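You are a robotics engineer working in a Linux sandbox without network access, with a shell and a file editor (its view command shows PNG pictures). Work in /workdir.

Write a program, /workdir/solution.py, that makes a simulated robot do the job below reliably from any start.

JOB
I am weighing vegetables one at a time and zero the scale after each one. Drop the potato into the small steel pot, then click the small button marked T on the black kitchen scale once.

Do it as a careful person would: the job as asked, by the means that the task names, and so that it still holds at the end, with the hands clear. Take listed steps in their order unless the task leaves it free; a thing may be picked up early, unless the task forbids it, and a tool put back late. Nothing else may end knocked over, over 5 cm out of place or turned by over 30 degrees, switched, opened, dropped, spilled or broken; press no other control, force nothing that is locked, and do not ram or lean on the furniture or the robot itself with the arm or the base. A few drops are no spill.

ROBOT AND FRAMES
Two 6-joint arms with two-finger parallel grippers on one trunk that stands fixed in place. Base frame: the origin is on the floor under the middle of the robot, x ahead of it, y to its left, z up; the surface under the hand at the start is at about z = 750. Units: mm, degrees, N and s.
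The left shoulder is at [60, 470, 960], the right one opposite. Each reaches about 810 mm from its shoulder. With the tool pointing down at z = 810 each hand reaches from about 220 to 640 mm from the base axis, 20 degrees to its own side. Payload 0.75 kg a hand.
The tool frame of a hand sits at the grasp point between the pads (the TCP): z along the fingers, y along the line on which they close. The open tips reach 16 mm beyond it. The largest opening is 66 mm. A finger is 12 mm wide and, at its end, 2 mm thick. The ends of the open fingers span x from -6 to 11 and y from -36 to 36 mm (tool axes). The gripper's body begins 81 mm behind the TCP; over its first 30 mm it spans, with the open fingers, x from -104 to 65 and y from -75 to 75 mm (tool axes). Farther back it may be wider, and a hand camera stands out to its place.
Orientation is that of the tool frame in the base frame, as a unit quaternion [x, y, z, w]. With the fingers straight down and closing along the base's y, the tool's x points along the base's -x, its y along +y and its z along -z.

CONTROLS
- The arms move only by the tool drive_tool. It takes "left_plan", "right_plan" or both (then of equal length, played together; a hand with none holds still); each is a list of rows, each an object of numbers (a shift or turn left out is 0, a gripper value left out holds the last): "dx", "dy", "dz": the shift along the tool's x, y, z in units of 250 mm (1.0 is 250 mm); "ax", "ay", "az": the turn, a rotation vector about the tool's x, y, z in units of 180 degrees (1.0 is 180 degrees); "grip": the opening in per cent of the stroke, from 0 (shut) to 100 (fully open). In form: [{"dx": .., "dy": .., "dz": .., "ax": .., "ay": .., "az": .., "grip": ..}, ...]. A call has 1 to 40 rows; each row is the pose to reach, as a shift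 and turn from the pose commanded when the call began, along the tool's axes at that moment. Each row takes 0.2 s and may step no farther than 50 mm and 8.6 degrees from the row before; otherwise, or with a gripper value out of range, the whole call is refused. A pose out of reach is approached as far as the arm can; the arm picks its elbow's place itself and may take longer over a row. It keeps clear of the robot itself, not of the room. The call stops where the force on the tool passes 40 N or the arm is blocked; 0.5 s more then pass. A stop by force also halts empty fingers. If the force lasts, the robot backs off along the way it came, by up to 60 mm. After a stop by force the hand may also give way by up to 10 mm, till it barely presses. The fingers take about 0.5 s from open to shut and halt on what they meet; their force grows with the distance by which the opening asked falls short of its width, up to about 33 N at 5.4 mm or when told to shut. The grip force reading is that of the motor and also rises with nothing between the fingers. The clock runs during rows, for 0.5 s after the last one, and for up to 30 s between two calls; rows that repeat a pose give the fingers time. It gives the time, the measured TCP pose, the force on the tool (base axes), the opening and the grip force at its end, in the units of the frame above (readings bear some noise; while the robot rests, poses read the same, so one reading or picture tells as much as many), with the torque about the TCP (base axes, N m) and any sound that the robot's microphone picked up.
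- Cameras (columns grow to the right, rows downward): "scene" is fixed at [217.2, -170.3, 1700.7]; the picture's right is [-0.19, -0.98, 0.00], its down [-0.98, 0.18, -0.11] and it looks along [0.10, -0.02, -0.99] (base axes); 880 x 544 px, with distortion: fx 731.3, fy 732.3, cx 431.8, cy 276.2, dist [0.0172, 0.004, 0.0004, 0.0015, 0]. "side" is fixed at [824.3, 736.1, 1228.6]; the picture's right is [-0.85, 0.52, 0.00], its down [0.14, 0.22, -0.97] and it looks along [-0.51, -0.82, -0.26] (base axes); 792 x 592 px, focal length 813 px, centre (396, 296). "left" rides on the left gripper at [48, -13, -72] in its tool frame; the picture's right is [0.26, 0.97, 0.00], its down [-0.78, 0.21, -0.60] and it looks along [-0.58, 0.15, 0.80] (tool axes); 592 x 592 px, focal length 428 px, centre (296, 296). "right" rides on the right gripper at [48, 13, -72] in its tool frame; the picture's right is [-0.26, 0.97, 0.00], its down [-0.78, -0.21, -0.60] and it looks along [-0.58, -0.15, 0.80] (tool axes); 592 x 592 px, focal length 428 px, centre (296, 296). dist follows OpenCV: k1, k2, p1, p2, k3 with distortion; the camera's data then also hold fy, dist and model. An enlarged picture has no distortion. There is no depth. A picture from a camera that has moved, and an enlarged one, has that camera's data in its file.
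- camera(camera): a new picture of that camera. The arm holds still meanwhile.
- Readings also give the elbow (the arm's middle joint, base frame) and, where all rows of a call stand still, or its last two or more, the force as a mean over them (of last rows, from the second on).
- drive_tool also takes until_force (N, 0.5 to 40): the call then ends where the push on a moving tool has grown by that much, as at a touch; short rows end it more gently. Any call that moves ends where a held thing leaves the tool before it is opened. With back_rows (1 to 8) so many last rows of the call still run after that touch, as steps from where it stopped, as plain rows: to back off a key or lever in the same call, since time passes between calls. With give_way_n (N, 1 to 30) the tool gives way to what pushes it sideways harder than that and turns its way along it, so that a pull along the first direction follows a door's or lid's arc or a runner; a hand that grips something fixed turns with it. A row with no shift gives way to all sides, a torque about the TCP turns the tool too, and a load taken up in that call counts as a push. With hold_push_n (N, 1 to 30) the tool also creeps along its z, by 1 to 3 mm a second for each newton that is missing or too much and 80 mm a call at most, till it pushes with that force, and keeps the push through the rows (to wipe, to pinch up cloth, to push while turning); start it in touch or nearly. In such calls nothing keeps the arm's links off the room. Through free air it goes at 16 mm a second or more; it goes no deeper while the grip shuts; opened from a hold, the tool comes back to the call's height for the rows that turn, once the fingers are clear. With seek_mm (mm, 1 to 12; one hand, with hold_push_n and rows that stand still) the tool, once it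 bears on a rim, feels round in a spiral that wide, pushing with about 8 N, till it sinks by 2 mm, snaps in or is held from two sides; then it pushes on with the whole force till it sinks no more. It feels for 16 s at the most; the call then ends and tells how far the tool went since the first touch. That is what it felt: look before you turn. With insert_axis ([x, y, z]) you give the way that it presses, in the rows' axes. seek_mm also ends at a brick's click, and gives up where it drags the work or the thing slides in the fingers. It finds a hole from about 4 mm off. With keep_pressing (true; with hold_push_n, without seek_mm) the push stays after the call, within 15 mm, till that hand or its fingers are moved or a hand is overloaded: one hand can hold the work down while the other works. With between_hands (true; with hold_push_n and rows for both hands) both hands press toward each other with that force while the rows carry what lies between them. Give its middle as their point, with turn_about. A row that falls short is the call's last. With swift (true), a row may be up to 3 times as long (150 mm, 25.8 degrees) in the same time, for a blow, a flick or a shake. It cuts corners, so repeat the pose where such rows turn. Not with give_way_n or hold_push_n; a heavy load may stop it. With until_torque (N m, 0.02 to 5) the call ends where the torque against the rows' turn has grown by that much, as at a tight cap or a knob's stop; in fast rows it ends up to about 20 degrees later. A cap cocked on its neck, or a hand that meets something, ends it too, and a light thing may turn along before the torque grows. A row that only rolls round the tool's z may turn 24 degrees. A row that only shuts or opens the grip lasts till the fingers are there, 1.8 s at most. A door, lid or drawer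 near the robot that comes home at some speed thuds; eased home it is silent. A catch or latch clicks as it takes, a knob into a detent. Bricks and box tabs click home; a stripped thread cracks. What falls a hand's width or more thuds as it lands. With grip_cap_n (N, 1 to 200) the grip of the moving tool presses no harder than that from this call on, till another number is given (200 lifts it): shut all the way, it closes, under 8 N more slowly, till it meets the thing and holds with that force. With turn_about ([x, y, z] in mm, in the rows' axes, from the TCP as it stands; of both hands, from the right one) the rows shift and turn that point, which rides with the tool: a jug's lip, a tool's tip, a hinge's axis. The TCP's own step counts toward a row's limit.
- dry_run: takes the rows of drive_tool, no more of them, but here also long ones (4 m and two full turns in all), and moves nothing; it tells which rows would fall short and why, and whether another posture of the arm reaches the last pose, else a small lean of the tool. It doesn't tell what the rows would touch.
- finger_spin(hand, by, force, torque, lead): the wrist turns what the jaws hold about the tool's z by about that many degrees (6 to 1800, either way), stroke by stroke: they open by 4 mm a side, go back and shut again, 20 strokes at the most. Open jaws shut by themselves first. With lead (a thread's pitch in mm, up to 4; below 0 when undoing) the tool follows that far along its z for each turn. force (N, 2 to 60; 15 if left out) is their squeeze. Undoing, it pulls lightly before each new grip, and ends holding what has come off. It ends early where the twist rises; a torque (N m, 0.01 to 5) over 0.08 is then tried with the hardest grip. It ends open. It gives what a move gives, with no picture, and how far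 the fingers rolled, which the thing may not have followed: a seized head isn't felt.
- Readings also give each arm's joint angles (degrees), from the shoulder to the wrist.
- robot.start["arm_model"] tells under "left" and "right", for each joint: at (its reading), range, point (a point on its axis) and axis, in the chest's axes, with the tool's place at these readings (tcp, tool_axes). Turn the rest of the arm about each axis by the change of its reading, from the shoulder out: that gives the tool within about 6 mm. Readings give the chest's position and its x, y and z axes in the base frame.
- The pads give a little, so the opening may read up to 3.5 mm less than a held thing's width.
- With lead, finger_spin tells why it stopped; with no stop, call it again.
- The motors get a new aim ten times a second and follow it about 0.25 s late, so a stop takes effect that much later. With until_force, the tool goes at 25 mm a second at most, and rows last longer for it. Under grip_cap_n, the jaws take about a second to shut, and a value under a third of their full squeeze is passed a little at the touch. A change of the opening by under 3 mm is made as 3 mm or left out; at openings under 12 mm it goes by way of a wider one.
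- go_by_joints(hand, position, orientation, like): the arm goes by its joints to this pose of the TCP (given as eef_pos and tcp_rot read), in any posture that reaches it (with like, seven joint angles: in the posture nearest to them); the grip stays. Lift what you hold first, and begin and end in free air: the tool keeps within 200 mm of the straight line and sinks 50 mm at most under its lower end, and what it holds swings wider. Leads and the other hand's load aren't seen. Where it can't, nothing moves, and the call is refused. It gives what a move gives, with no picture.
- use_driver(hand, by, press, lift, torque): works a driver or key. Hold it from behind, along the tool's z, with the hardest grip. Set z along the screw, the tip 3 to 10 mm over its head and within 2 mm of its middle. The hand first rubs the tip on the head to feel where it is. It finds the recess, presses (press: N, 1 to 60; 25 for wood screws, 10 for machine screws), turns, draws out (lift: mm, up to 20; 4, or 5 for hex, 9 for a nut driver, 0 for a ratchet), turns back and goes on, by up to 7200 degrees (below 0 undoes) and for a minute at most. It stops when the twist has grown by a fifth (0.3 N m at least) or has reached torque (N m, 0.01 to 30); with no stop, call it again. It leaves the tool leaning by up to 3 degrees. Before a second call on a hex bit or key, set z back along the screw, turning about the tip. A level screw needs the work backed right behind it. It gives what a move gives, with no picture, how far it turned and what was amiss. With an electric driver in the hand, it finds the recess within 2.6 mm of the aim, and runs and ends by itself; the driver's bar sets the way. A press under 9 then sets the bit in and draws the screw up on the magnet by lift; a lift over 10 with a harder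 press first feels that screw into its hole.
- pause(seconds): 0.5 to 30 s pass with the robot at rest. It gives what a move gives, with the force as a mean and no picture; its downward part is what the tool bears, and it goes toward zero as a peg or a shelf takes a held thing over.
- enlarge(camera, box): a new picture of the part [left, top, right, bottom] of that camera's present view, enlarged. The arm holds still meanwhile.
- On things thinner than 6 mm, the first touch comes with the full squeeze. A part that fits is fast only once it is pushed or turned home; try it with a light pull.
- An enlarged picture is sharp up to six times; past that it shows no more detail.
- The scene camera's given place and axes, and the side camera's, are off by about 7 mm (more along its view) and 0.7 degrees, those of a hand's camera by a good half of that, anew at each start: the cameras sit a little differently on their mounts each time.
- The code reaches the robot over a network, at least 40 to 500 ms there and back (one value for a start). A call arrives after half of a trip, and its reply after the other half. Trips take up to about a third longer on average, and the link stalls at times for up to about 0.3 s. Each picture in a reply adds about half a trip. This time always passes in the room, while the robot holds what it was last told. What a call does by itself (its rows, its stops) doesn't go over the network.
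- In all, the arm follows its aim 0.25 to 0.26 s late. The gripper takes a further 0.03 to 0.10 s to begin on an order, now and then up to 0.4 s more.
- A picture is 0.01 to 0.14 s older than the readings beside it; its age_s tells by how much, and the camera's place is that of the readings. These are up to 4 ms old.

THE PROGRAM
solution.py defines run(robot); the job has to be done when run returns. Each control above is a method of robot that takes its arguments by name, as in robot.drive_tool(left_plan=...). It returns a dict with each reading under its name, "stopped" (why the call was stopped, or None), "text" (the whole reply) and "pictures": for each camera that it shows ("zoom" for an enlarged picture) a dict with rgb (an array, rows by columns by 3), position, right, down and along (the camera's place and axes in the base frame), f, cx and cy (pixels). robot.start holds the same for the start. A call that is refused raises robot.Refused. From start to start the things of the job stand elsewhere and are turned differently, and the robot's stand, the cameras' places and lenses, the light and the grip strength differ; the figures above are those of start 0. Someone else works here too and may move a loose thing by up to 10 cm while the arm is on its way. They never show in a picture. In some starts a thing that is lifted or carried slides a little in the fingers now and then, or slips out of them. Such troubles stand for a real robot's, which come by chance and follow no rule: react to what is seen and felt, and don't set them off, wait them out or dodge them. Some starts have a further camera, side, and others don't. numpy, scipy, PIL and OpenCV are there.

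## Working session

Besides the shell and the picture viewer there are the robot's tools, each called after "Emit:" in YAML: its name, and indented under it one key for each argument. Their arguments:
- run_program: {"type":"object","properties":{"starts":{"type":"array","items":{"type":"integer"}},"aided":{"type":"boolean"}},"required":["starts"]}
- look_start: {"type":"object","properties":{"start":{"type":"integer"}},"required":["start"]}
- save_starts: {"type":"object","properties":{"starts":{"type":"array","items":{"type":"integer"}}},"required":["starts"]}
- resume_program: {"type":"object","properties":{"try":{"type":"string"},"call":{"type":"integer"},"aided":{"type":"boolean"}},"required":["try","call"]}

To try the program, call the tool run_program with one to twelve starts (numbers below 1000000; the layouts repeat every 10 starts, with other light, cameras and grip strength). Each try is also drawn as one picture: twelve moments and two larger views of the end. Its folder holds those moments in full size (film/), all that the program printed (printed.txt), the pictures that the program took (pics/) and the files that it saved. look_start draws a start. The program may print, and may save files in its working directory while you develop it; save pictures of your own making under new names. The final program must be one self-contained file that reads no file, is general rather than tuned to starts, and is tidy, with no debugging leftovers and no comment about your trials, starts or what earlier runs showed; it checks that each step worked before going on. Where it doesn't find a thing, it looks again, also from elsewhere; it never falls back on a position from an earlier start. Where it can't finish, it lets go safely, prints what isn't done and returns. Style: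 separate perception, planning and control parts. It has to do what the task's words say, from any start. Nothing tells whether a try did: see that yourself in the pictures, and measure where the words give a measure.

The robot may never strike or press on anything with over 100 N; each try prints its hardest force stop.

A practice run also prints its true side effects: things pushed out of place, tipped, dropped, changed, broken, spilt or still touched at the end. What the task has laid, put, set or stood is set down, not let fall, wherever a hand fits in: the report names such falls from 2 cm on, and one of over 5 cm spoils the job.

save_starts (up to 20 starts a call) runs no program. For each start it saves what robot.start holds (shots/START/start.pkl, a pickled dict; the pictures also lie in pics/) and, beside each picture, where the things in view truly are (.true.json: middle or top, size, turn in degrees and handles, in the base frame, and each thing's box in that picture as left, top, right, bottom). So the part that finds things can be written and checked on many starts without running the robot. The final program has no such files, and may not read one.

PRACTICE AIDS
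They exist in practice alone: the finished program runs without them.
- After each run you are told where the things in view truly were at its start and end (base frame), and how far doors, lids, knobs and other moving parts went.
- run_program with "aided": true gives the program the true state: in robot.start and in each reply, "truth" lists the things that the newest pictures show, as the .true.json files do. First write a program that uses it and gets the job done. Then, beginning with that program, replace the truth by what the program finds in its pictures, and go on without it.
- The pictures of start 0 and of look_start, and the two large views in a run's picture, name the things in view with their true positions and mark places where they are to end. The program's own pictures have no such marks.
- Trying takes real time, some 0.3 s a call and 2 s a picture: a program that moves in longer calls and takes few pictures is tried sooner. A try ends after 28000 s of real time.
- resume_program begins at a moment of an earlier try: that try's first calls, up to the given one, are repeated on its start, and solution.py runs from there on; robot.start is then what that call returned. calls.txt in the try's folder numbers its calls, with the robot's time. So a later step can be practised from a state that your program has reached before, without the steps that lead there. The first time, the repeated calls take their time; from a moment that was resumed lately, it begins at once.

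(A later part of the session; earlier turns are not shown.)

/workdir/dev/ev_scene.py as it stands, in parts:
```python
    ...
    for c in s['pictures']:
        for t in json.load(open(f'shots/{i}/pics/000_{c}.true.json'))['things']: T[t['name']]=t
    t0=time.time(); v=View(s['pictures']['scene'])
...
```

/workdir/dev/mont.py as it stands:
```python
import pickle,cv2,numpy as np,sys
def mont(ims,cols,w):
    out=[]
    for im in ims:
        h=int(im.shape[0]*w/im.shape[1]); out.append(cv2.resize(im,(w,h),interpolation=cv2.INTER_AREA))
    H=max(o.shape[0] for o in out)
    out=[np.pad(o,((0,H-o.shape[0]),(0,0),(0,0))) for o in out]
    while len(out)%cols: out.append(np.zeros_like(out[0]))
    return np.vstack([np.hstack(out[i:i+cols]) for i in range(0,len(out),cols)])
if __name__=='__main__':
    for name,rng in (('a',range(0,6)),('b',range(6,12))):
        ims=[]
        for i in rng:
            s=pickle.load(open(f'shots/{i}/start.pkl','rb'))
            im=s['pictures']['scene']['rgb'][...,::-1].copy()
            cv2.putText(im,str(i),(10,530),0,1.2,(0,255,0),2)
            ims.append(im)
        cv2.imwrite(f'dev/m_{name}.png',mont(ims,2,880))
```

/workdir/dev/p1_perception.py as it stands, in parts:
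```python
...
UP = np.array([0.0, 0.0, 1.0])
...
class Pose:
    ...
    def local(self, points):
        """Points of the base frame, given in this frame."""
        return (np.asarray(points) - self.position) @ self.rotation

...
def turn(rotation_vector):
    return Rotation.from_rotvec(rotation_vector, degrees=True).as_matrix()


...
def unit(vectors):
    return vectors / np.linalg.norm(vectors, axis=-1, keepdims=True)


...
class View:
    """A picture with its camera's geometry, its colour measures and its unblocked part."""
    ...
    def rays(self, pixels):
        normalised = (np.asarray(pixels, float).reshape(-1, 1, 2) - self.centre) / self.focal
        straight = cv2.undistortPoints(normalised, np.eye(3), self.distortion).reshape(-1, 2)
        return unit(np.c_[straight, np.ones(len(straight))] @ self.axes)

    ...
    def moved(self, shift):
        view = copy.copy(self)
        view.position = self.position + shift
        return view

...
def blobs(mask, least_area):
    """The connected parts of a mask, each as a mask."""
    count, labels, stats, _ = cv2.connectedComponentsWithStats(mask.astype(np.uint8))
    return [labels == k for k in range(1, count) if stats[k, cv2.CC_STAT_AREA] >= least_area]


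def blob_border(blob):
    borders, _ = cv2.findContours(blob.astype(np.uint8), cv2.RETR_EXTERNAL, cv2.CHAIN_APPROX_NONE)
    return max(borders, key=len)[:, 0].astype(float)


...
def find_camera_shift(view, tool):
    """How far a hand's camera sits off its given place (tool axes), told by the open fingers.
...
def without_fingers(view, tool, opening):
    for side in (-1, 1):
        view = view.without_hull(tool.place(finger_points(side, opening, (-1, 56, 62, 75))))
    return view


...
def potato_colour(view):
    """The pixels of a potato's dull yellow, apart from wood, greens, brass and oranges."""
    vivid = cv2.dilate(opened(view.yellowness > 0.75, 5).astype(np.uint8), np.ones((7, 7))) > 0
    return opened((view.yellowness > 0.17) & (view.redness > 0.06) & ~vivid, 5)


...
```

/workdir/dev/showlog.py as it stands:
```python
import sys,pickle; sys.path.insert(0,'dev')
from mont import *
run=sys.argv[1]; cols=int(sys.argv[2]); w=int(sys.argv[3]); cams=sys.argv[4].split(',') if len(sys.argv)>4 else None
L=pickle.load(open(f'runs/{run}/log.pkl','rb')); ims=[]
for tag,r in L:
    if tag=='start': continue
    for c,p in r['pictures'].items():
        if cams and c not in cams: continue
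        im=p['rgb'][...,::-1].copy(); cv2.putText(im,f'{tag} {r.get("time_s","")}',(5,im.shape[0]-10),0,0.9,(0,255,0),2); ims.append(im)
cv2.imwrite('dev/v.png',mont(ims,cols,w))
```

View /workdir/dev/m_a.png

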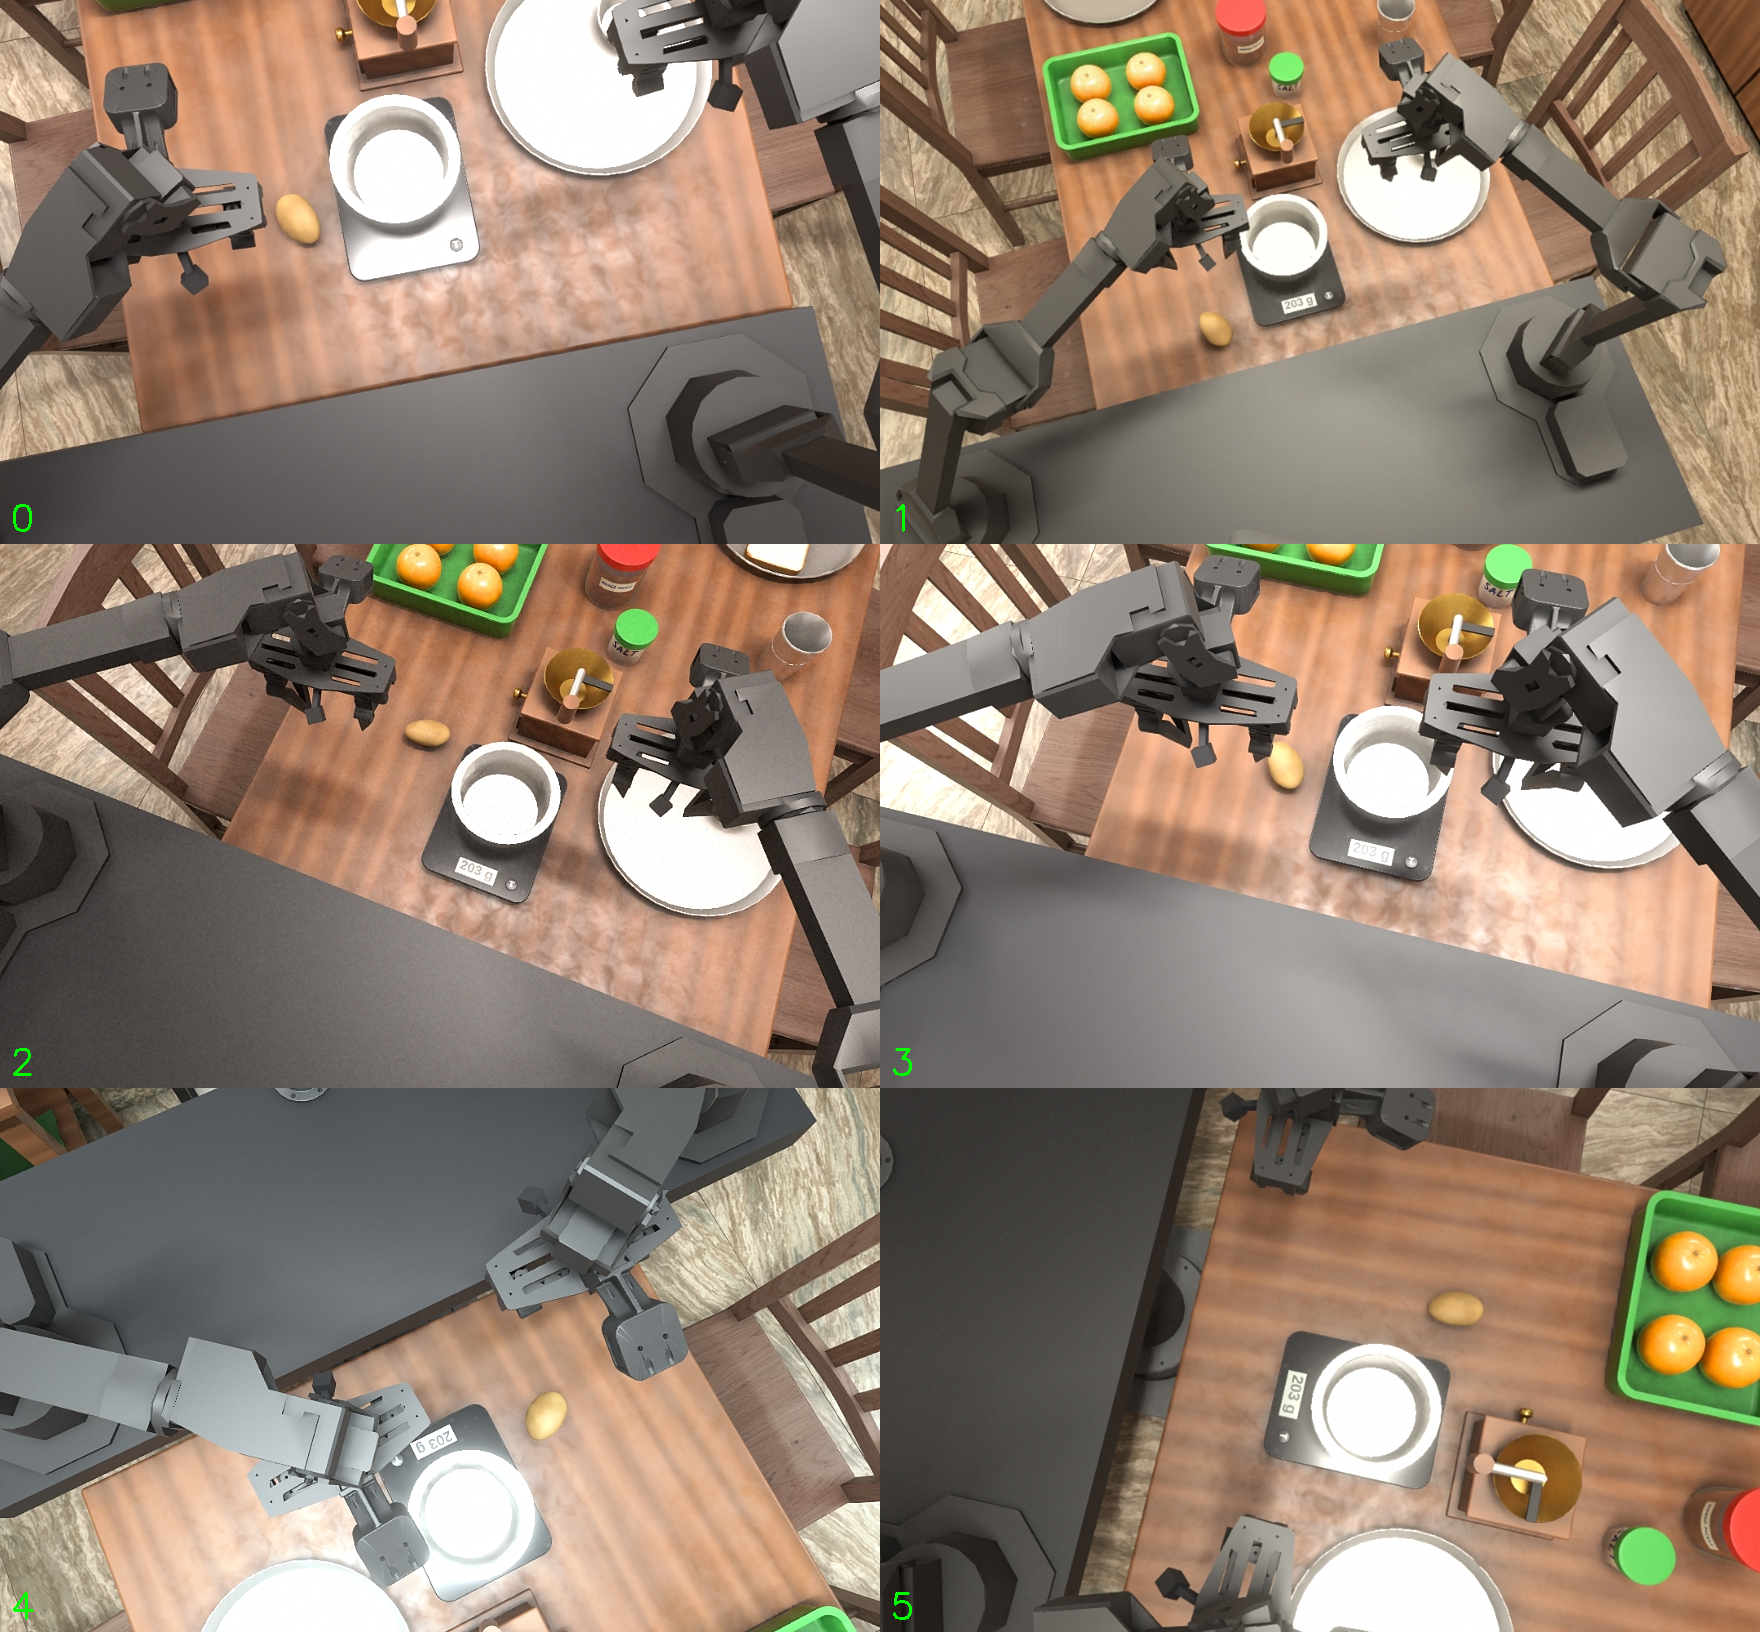

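```bash
cd /workdir && python dev/ev_scene.py 0 1 2 3 4 5 6 7 8 9 10 11 12 13 14 15 16 17 18 19; cat shots/0/pics/000_scene.true.json | head -120
```

```text
0 pot [ -1.5 -11.   -0.4] scale [(array([ 14.9, -10.6]), np.float64(0.1))] potato None mill None cam [-4.   0.8  0.4] 0.95 t 0.3 0.5
1 pot [-46.8  22.2   0. ] scale [] potato None mill [-30.5  23.4] cam [-3.4  0.5 -1.5] 0.73 t 0.2 0.7
2 pot [-21.2  -1.5  -0.1] scale [(array([-0.1,  0.3]), np.float64(1.1))] potato None mill [-1.5  3.2] cam [-4.6 -0.4  4.6] 0.77 t 0.2 0.5
3 pot [315.2 128.4  -0.1] scale [(array([ -1.1, -11.4]), np.float64(-0.8))] potato None mill [ -1.6 -11.5] cam [0.6 1.3 1.4] 0.98 t 0.2 0.5
4 pot None scale [(array([14.4,  4.8]), np.float64(-0.0))] potato None mill None cam [-0.4 -0.2  1.8] 0.98 t 0.2 0.5
5 pot [-7.7  7.1  0.1] scale [(array([-7.7,  7.7]), np.float64(-0.1))] potato None mill [-1.3  6.9] cam [-2.7 -1.2  6.1] 0.8 t 0.2 0.5
6 pot None scale [(array([14.8,  7. ]), np.float64(0.2))] potato (array([14. ,  7.5, -0.3]), 18) mill [14.2  7.1] cam [-0.3  1.8 -2.5] 0.97 t 0.2 0.5
7 pot [347.7 151.6  -0.1] scale [(array([18.5,  8.8]), np.float64(0.4))] potato (array([17. , 11.7, -0.2]), 23) mill [22.7  8.9] cam [ 3.3  3.4 -5.6] 0.92 t 0.2 0.5
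8 pot None scale [(array([-5.4, 18.9]), np.float64(1.1))] potato (array([-10.8,  16.6,  -0.3]), 24) mill [-11.9  19.1] cam [-2.5 -1.5 -2.2] 0.98 t 0.2 0.6
9 pot [301.4 148.   -0.1] scale [(array([-17.,  10.]), np.float64(0.9))] potato (array([-11.7,   9. ,  -0.4]), 19) mill [-12.4  10. ] cam [ 4.8  0.6 -5.3] 0.86 t 0.2 0.5
10 pot [308.6 138.2  -0. ] scale [(array([-8.6, -1.2]), np.float64(-0.4))] potato None mill [-13.3  -1.2] cam [1.5 5.5 1.8] 0.92 t 0.2 0.5
11 pot None scale [] potato (array([ 7. ,  8.3, -0.3]), 21) mill [13.7  3.7] cam [-4.5 -1.2  1.4] 0.95 t 0.2 0.7
12 pot [-33.8  10.3  -0.3] scale [(array([-12.6,   8.1]), np.float64(-0.2))] potato None mill [-7.6  8.6] cam [-0.6 -0.6  0.7] 0.92 t 0.2 0.5
13 pot [-14.3 -16.2  -0.1] scale [(array([  1.6, -18.4]), np.float64(1.2))] potato (array([ -3.4, -17.7,  -0.2]), 21) mill [  0.4 -13. ] cam [-0.4 -1.9  3.3] 0.98 t 0.2 0.5
14 pot None scale [(array([  6.9, -10.9]), np.float64(-0.1))] potato None mill [ 12.4 -11.6] cam [ 2.9  0.  -2.3] 0.66 t 0.2 0.5
15 pot [ 1.3  7.  -0. ] scale [(array([0.5, 5.7]), np.float64(-0.5))] potato None mill None cam [-5.1  2.5  3.4] 0.61 t 0.2 0.6
16 pot [  7.8 -14.6  -0.1] scale [(array([-3.8, -8. ]), np.float64(0.3))] potato None mill None cam [ 5.5  6.5 -1.8] 0.48 t 0.2 0.5
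17 pot None scale [(array([-0.1,  4.5]), np.float64(0.3))] potato None mill None cam [-0.7  1.2 -0.7] 0.91 t 0.2 0.5
18 pot [-18.8  -5.9  -0.1] scale [(array([ -1.3, -10.7]), np.float64(-0.3))] potato None mill [-2.4 -7.7] cam [-2.6  0.3 -0.3] 0.86 t 0.2 0.6
19 pot None scale [] potato None mill [-14.7   5.1] cam [-2.5  0.  -2.1] 0.97 t 0.2 0.7
{"time_s": 0.0, "things": [{"name": "potato", "centre": [404.0, -23.0, 772.0], "size": [72.0, 52.0, 44.0], "yaw": -170.0, "tilt": 0, "foot_top_z": [750.0, 794.0], "box": [275, 194, 321, 244]}, {"name": "small steel pot", "centre": [438.0, -160.0, 808.0], "size": [130.0, 130.0, 80.0], "yaw": -90.0, "tilt": 0, "foot_top_z": [768.0, 848.0], "box": [330, 94, 460, 223]}, {"name": "kitchen scale tare button", "centre": [334.0, -215.0, 769.0], "handles": [[334.0, -215.0, 771.0]], "moves": "slides", "axis": [0.0, 0.0, -1.0], "now": -0.0, "shut_open": [0.0, 2.0], "box": [449, 238, 464, 252]}, {"name": "spice mill crank", "centre": [566.0, -200.0, 909.0], "handles": [[555.0, -200.0, 918.0]], "moves": "turns", "axis": [0.0, 0.0, 1.0], "pivot": [630.0, -200.0, 890.0], "now": 0.0, "shut_open": [0.0, 360.0], "box": [394, -2, 418, 52]}, {"name": "kitchen scale", "centre": [420.0, -160.0, 759.0], "size": [170.0, 220.0, 18.0], "yaw": -90.0, "tilt": 0, "foot_top_z": [750.0, 768.0], "box": [324, 97, 480, 282]}, {"name": "steel plate", "centre": [530.0, -440.0, 762.0], "size": [290.0, 276.0, 23.0], "yaw": 102.0, "tilt": 0, "foot_top_z": [750.0, 773.0], "box": [485, -3, 712, 176]}, {"name": "steel bowl", "centre": [580.0, -490.0, 773.0], "size": [86.0, 86.0, 39.0], "yaw": 157.0, "tilt": 0, "foot_top_z": [754.0, 793.0], "box": [596, -2, 667, 47]}, {"name": "spice mill drawer", "centre": [630.0, -178.0, 774.0], "handles": [[630.0, -119.0, 780.0]], "moves":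 "slides", "axis": [0.0, 1.0, 0.0], "now": 0.0, "shut_open": [0.0, 70.0], "box": [335, -2, 365, 74]}, {"name": "box spice mill", "centre": [630.0, -200.0, 816.0], "size": [140.0, 140.0, 132.0], "yaw": 180.0, "tilt": 0, "foot_top_z": [750.0, 882.0], "box": [342, -2, 464, 92]}]}
```

```bash
cd /workdir && cat > dev/logs.py <<'E'
import pickle,sys; sys.path.insert(0,'dev')
import numpy as np
from scipy.spatial.transform import Rotation
def load(run):
    L=pickle.load(open(f'runs/{run}/log.pkl','rb')); last={}; T={}; out=[]
    for tag,r in L:
        last.update({k:v for k,v in r.items() if k!='pictures'})
        tr=r.get('truth')
        if tr:
            for t in (tr['things'] if isinstance(tr,dict) and 'things' in tr else tr): T[t['name']]=t
        for c,p in r['pictures'].items():
            out.append((tag,c,p,dict(last),dict(T)))
    return out
if __name__=='__main__':
    for tag,c,p,last,T in load(sys.argv[1]): print(tag,c,last.get('right_eef_pos'),last.get('right_opening'),T.get('potato',{}).get('centre'),T.get('potato',{}).get('yaw'))
E
python dev/logs.py 004_start9; python dev/showlog.py 004_start9 5 380
```

```text
start scene [357.4, -217.5, 1035.3] 66.1 [298.0, 37.0, 772.0] -68.0
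start right [357.4, -217.5, 1035.3] 66.1 [298.0, 37.0, 772.0] -68.0
start left [357.4, -217.5, 1035.3] 66.1 [298.0, 37.0, 772.0] -68.0
start side [357.4, -217.5, 1035.3] 66.1 [298.0, 37.0, 772.0] -68.0
p200 right [299.1, 36.2, 971.9] 66.1 [298.0, 37.0, 772.0] -68.0
p130 right [297.6, 36.8, 889.2] 66.1 [298.0, 37.0, 772.0] -68.0
p70 right [297.9, 41.3, 853.7] 66.1 [298.0, 37.0, 772.0] -68.0
p35 right [297.2, 37.3, 814.3] 66.1 [298.0, 37.0, 772.0] -68.0
p0 right [298.3, 37.5, 776.6] 66.1 [298.0, 37.0, 772.0] -68.0
closed right [298.4, 37.3, 776.4] 50.4 [298.0, 37.0, 772.0] -69.0
lift right [297.9, 33.0, 912.2] 50.4 [296.0, 33.0, 908.0] -68.0
pot170 right [439.5, -109.6, 976.3] 50.4 [438.0, -109.0, 973.0] -119.0
pot130 right [440.9, -109.3, 942.3] 50.4 [439.0, -109.0, 939.0] -120.0
pot100 right [439.0, -110.0, 917.7] 50.4 [438.0, -109.0, 914.0] -120.0
in right [436.5, -109.4, 852.6] 50.4 [436.0, -109.0, 849.0] -120.0
in side [436.5, -109.4, 852.6] 50.4 [436.0, -109.0, 849.0] -120.0
released right [436.6, -109.5, 852.6] 59.4 [436.0, -110.0, 794.0] -120.0
up right [436.4, -110.0, 964.9] 59.4 [436.0, -110.0, 794.0] -120.0
b130 right [335.6, -163.5, 912.4] 0.0 [436.0, -110.0, 794.0] -120.0
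b80 right [334.7, -163.7, 849.1] 0.0 [436.0, -110.0, 794.0] -120.0
b45 right [333.9, -164.7, 814.1] 0.0 [436.0, -110.0, 794.0] -120.0
press right [333.2, -165.2, 784.9] 0.0 [436.0, -110.0, 794.0] -120.0
after right [331.6, -168.5, 887.7] 0.0 [436.0, -110.0, 794.0] -120.0
cam scene [331.6, -168.5, 887.7] 0.0 [436.0, -110.0, 794.0] -120.0
```

View /workdir/dev/v.png

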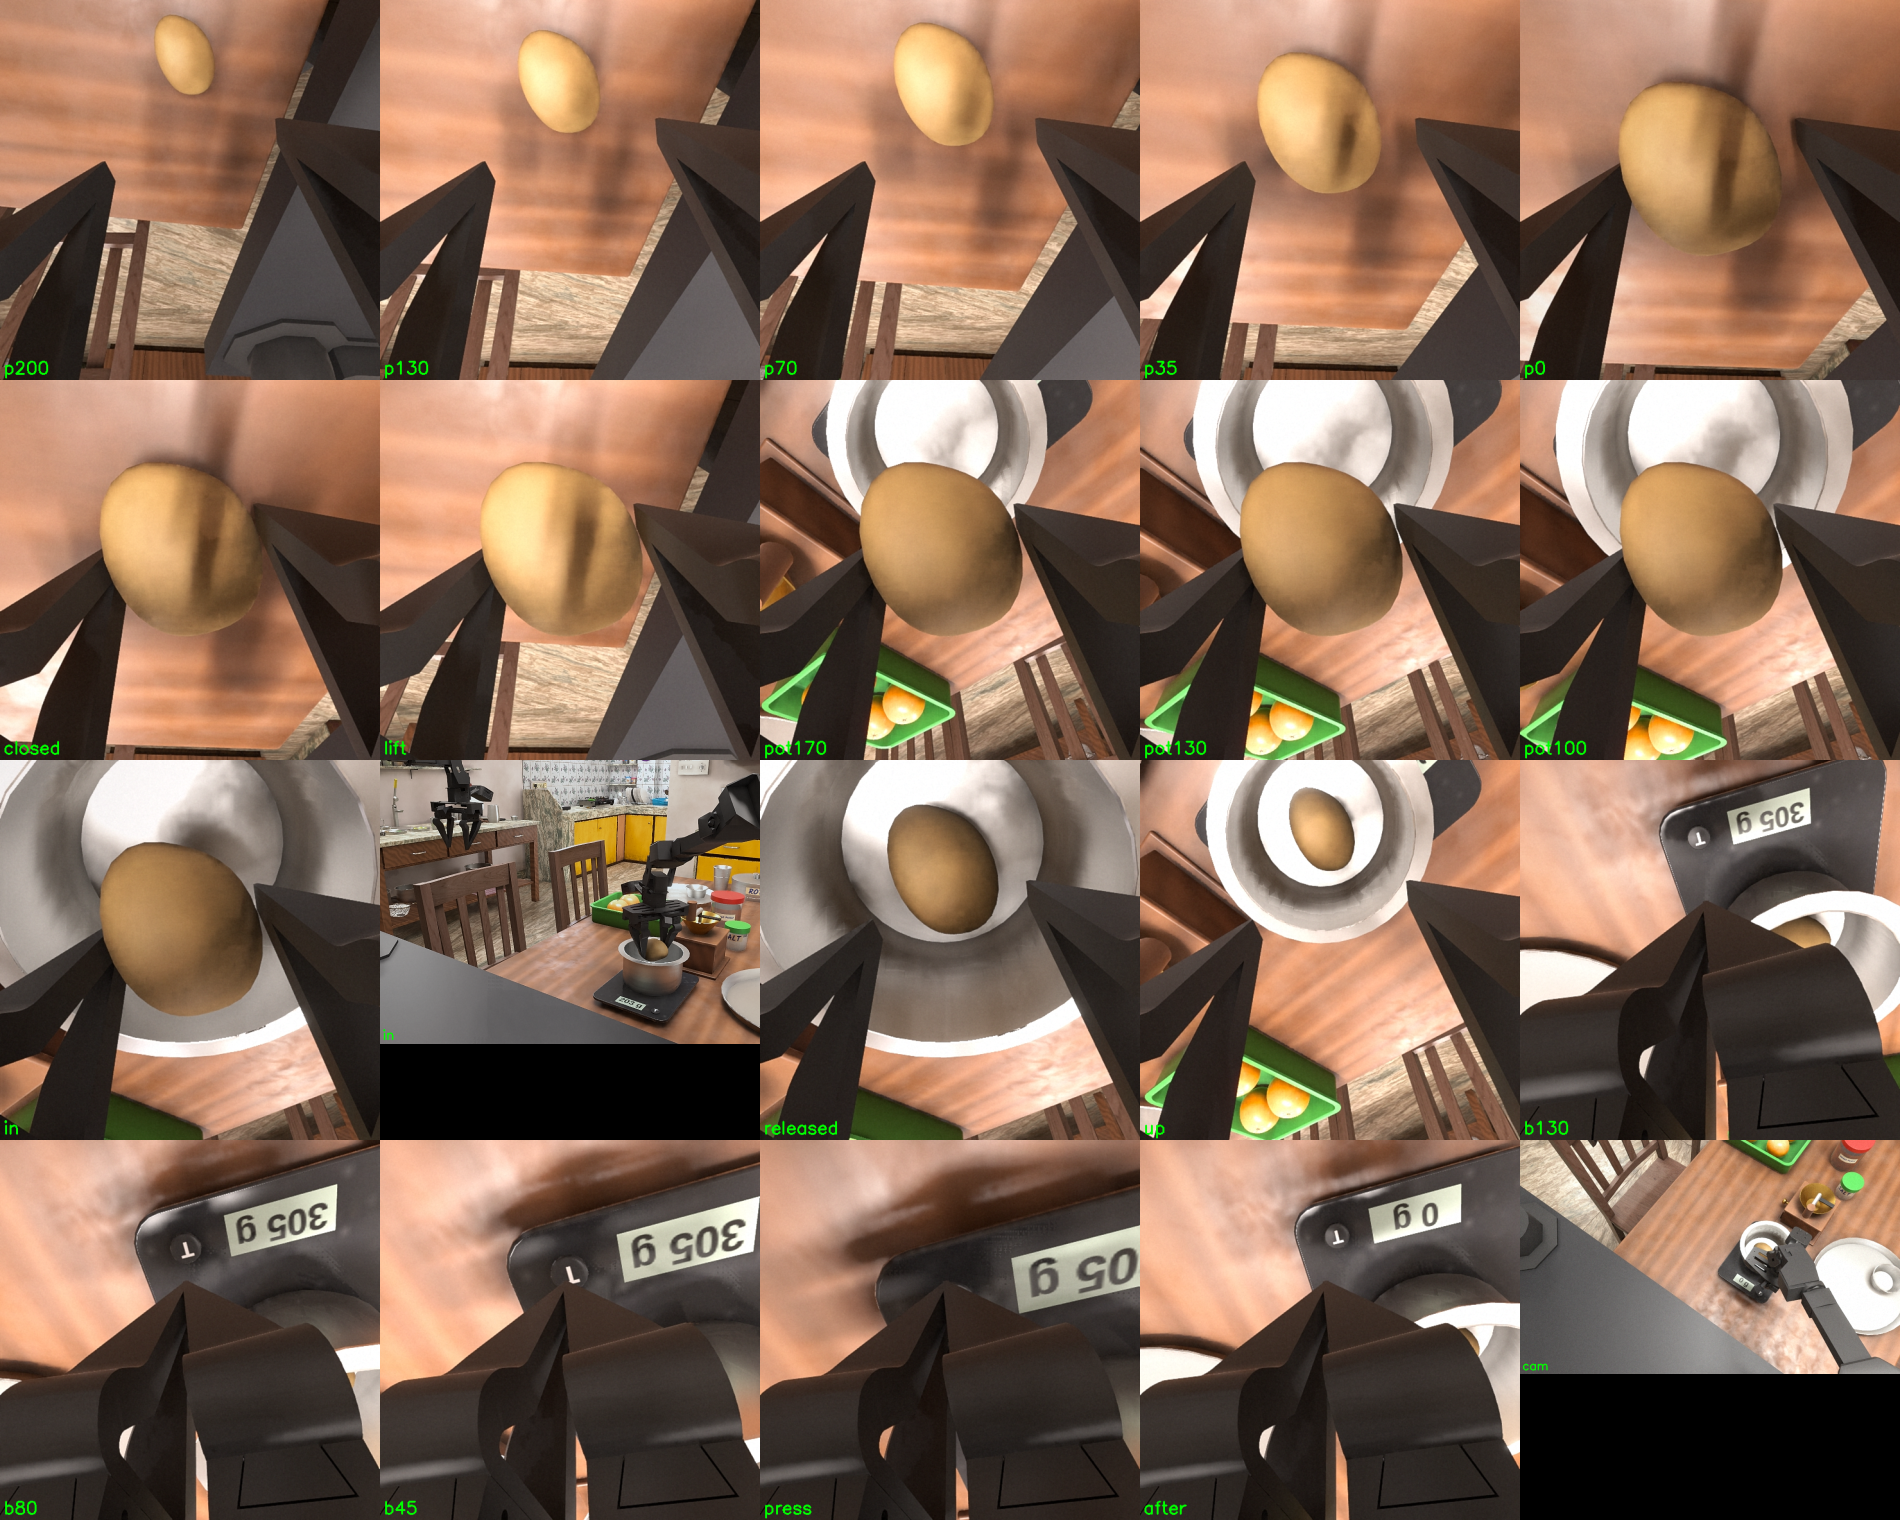

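```bash
cd /workdir && cat > dev/pshape.py <<'E'
import sys; sys.path.insert(0,'dev')
from logs import *
from p1_perception import *
from mont import mont
np.set_printoptions(precision=2,suppress=True,linewidth=200)
ims=[]
for run in ['004_start9','004_start0']:
  L=load(run)
  sh=None
  for tag,c,p,last,T in L:
    if c!='right': continue
    tool=Pose(np.array(last['right_eef_pos']),Rotation.from_quat(last['right_tcp_rot']).as_matrix())
    v=View(p)
    if tag=='start': continue
    if sh is None: sh,q=find_camera_shift(v,tool); print(sh,q)
    v=without_fingers(v.moved(tool.rotation@sh),tool,last['right_opening'])
    m=potato_colour(v)&(v.clear>0)
    im=p['rgb'][...,::-1].copy(); im[v.clear==0]=im[v.clear==0]//2+[80,0,0]
    for b in blobs(m,120):
        bd=blob_border(b); cv2.polylines(im,[bd.astype(np.int32)],True,(0,255,0),2)
    ims.append(im)
    if tag in('p200','p130','p70','p35','p0') and blobs(m,120):
        b=max(blobs(m,120),key=lambda b:b.sum()); bd=blob_border(b); rays=v.rays(bd[::5])
        def f(x):
            pose=Pose(np.r_[x[:2],772.],turn(x[2]*UP)); half=x[3:6]
            eye,looks=pose.local(v.position)/half,unit(rays@pose.rotation/half)
            return np.r_[(np.linalg.norm(np.cross(eye,looks),axis=1)-1)*25,(x[5]-22)]
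        t=T['potato']
        r=least_squares(f,np.r_[t['centre'][:2],t['yaw']+20,37,24,22],loss='soft_l1')
        print(run,tag,r.x-np.r_[t['centre'][:2],t['yaw'],0,0,0],np.abs(r.fun).mean())
cv2.imwrite('dev/v.png',mont(ims,8,240))
E
python dev/pshape.py
```

```text
[ 6.32  0.05 -5.51] 0.703125
004_start9 p200 [ 8.73 -3.22 13.   34.9  23.58 22.  ] 0.370153864166865
004_start9 p130 [ 6.7  -2.27 13.93 34.85 24.13 22.  ] 0.26142603996512764
004_start9 p70 [ 5.19 -1.1  14.62 34.81 24.45 22.01] 0.2613141431178732
004_start9 p35 [  4.73 -17.57  51.01  25.4    0.    63.28] 2.3046743814224095
004_start9 p0 [  5.94 -17.88  54.38  23.48  -0.    41.26] 4.62967128818151
[-3.83  0.71  0.72] 0.921875
004_start0 p200 [-2.96  0.46 13.81 33.55 23.86 21.99] 0.6869846387699794
004_start0 p130 [-2.61 -2.37 12.29 34.52 24.38 22.  ] 0.3377486757932676
004_start0 p70 [-2.37 -2.95 12.02 34.19 24.47 21.98] 0.3347379438781167
004_start0 p35 [-2.43 -2.78 12.6  34.2  24.69 21.99] 0.2893114907924148
004_start0 p0 [-1.59 -4.38 12.06 33.47 24.84 21.93] 0.45575223849174734
```

View /workdir/dev/v.png

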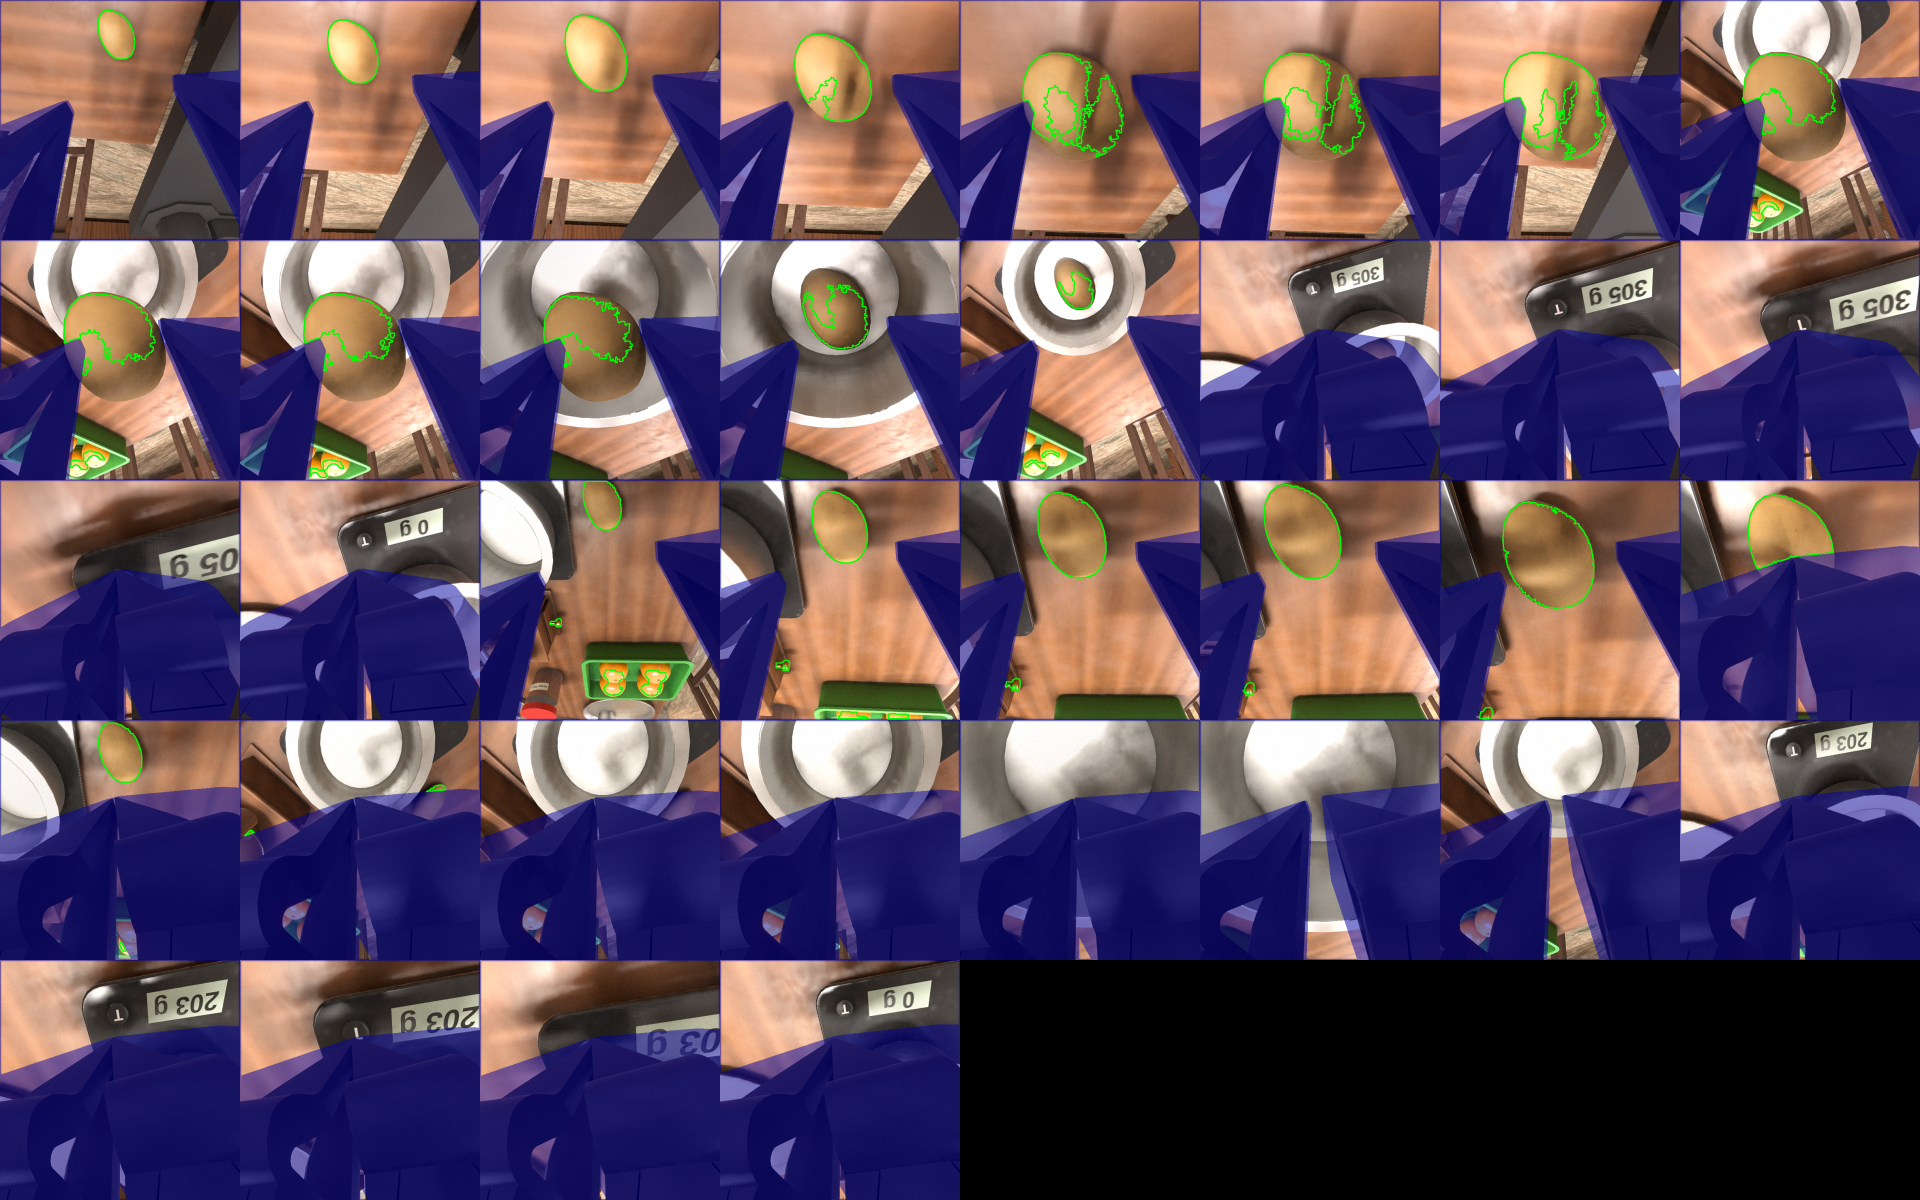

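```bash
cd /workdir && cat > dev/pcol.py <<'E'
import sys,json; sys.path.insert(0,'dev')
from logs import *
from p1_perception import *
np.set_printoptions(precision=2,suppress=True,linewidth=200)
import matplotlib
E
python - <<'E'
import sys,json,pickle; sys.path.insert(0,'/workdir/dev')
import os; os.chdir('/workdir')
from logs import *
from p1_perception import *
from mont import mont
np.set_printoptions(precision=2,suppress=True,linewidth=200)
ims=[]
def crop(p,box,name):
    v=View(p); l,t,r,b=box; cx,cy=(l+r)//2,(t+b)//2; h=int(max(r-l,b-t)*0.9)
    if cx<5 or cy<5 or cx>v.grey.shape[1]-5 or cy>v.grey.shape[0]-5: return
    g=lambda a:cv2.resize(cv2.getRectSubPix(a,(2*h,2*h),(cx,cy)),(128,128),interpolation=cv2.INTER_AREA)
    a=g(p['rgb'][...,::-1].copy()); y=g(v.yellowness); rd=g(v.redness)
    yy=cv2.applyColorMap(np.clip((y+0.15)/0.65*255,0,255).astype(np.uint8),cv2.COLORMAP_TURBO)
    cv2.putText(a,name,(2,12),0,0.4,(0,255,0),1)
    ims.append(np.hstack([a,yy]))
    print(name,'potato y',np.percentile(y[50:78,50:78],[5,50,95]),'r',np.percentile(rd[50:78,50:78],[5,50,95]),'all y',np.percentile(y,[10,40]),'r',np.median(rd))
for i in range(20):
    s=pickle.load(open(f'shots/{i}/start.pkl','rb'))
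    for c,p in s['pictures'].items():
        for t in json.load(open(f'shots/{i}/pics/000_{c}.true.json'))['things']:
            if t['name']=='potato': crop(p,t['box'],f'{i} {c}')
cv2.imwrite('dev/v.png',mont(ims,7,256))
E
```

```text
0 scene potato y [0.2  0.22 0.23] r [0.13 0.19 0.25] all y [-0.05 -0.04] r 0.22955033Traceback (most recent call last):
  File "<stdin>", line 21, in <module>
KeyError: 'box'
```

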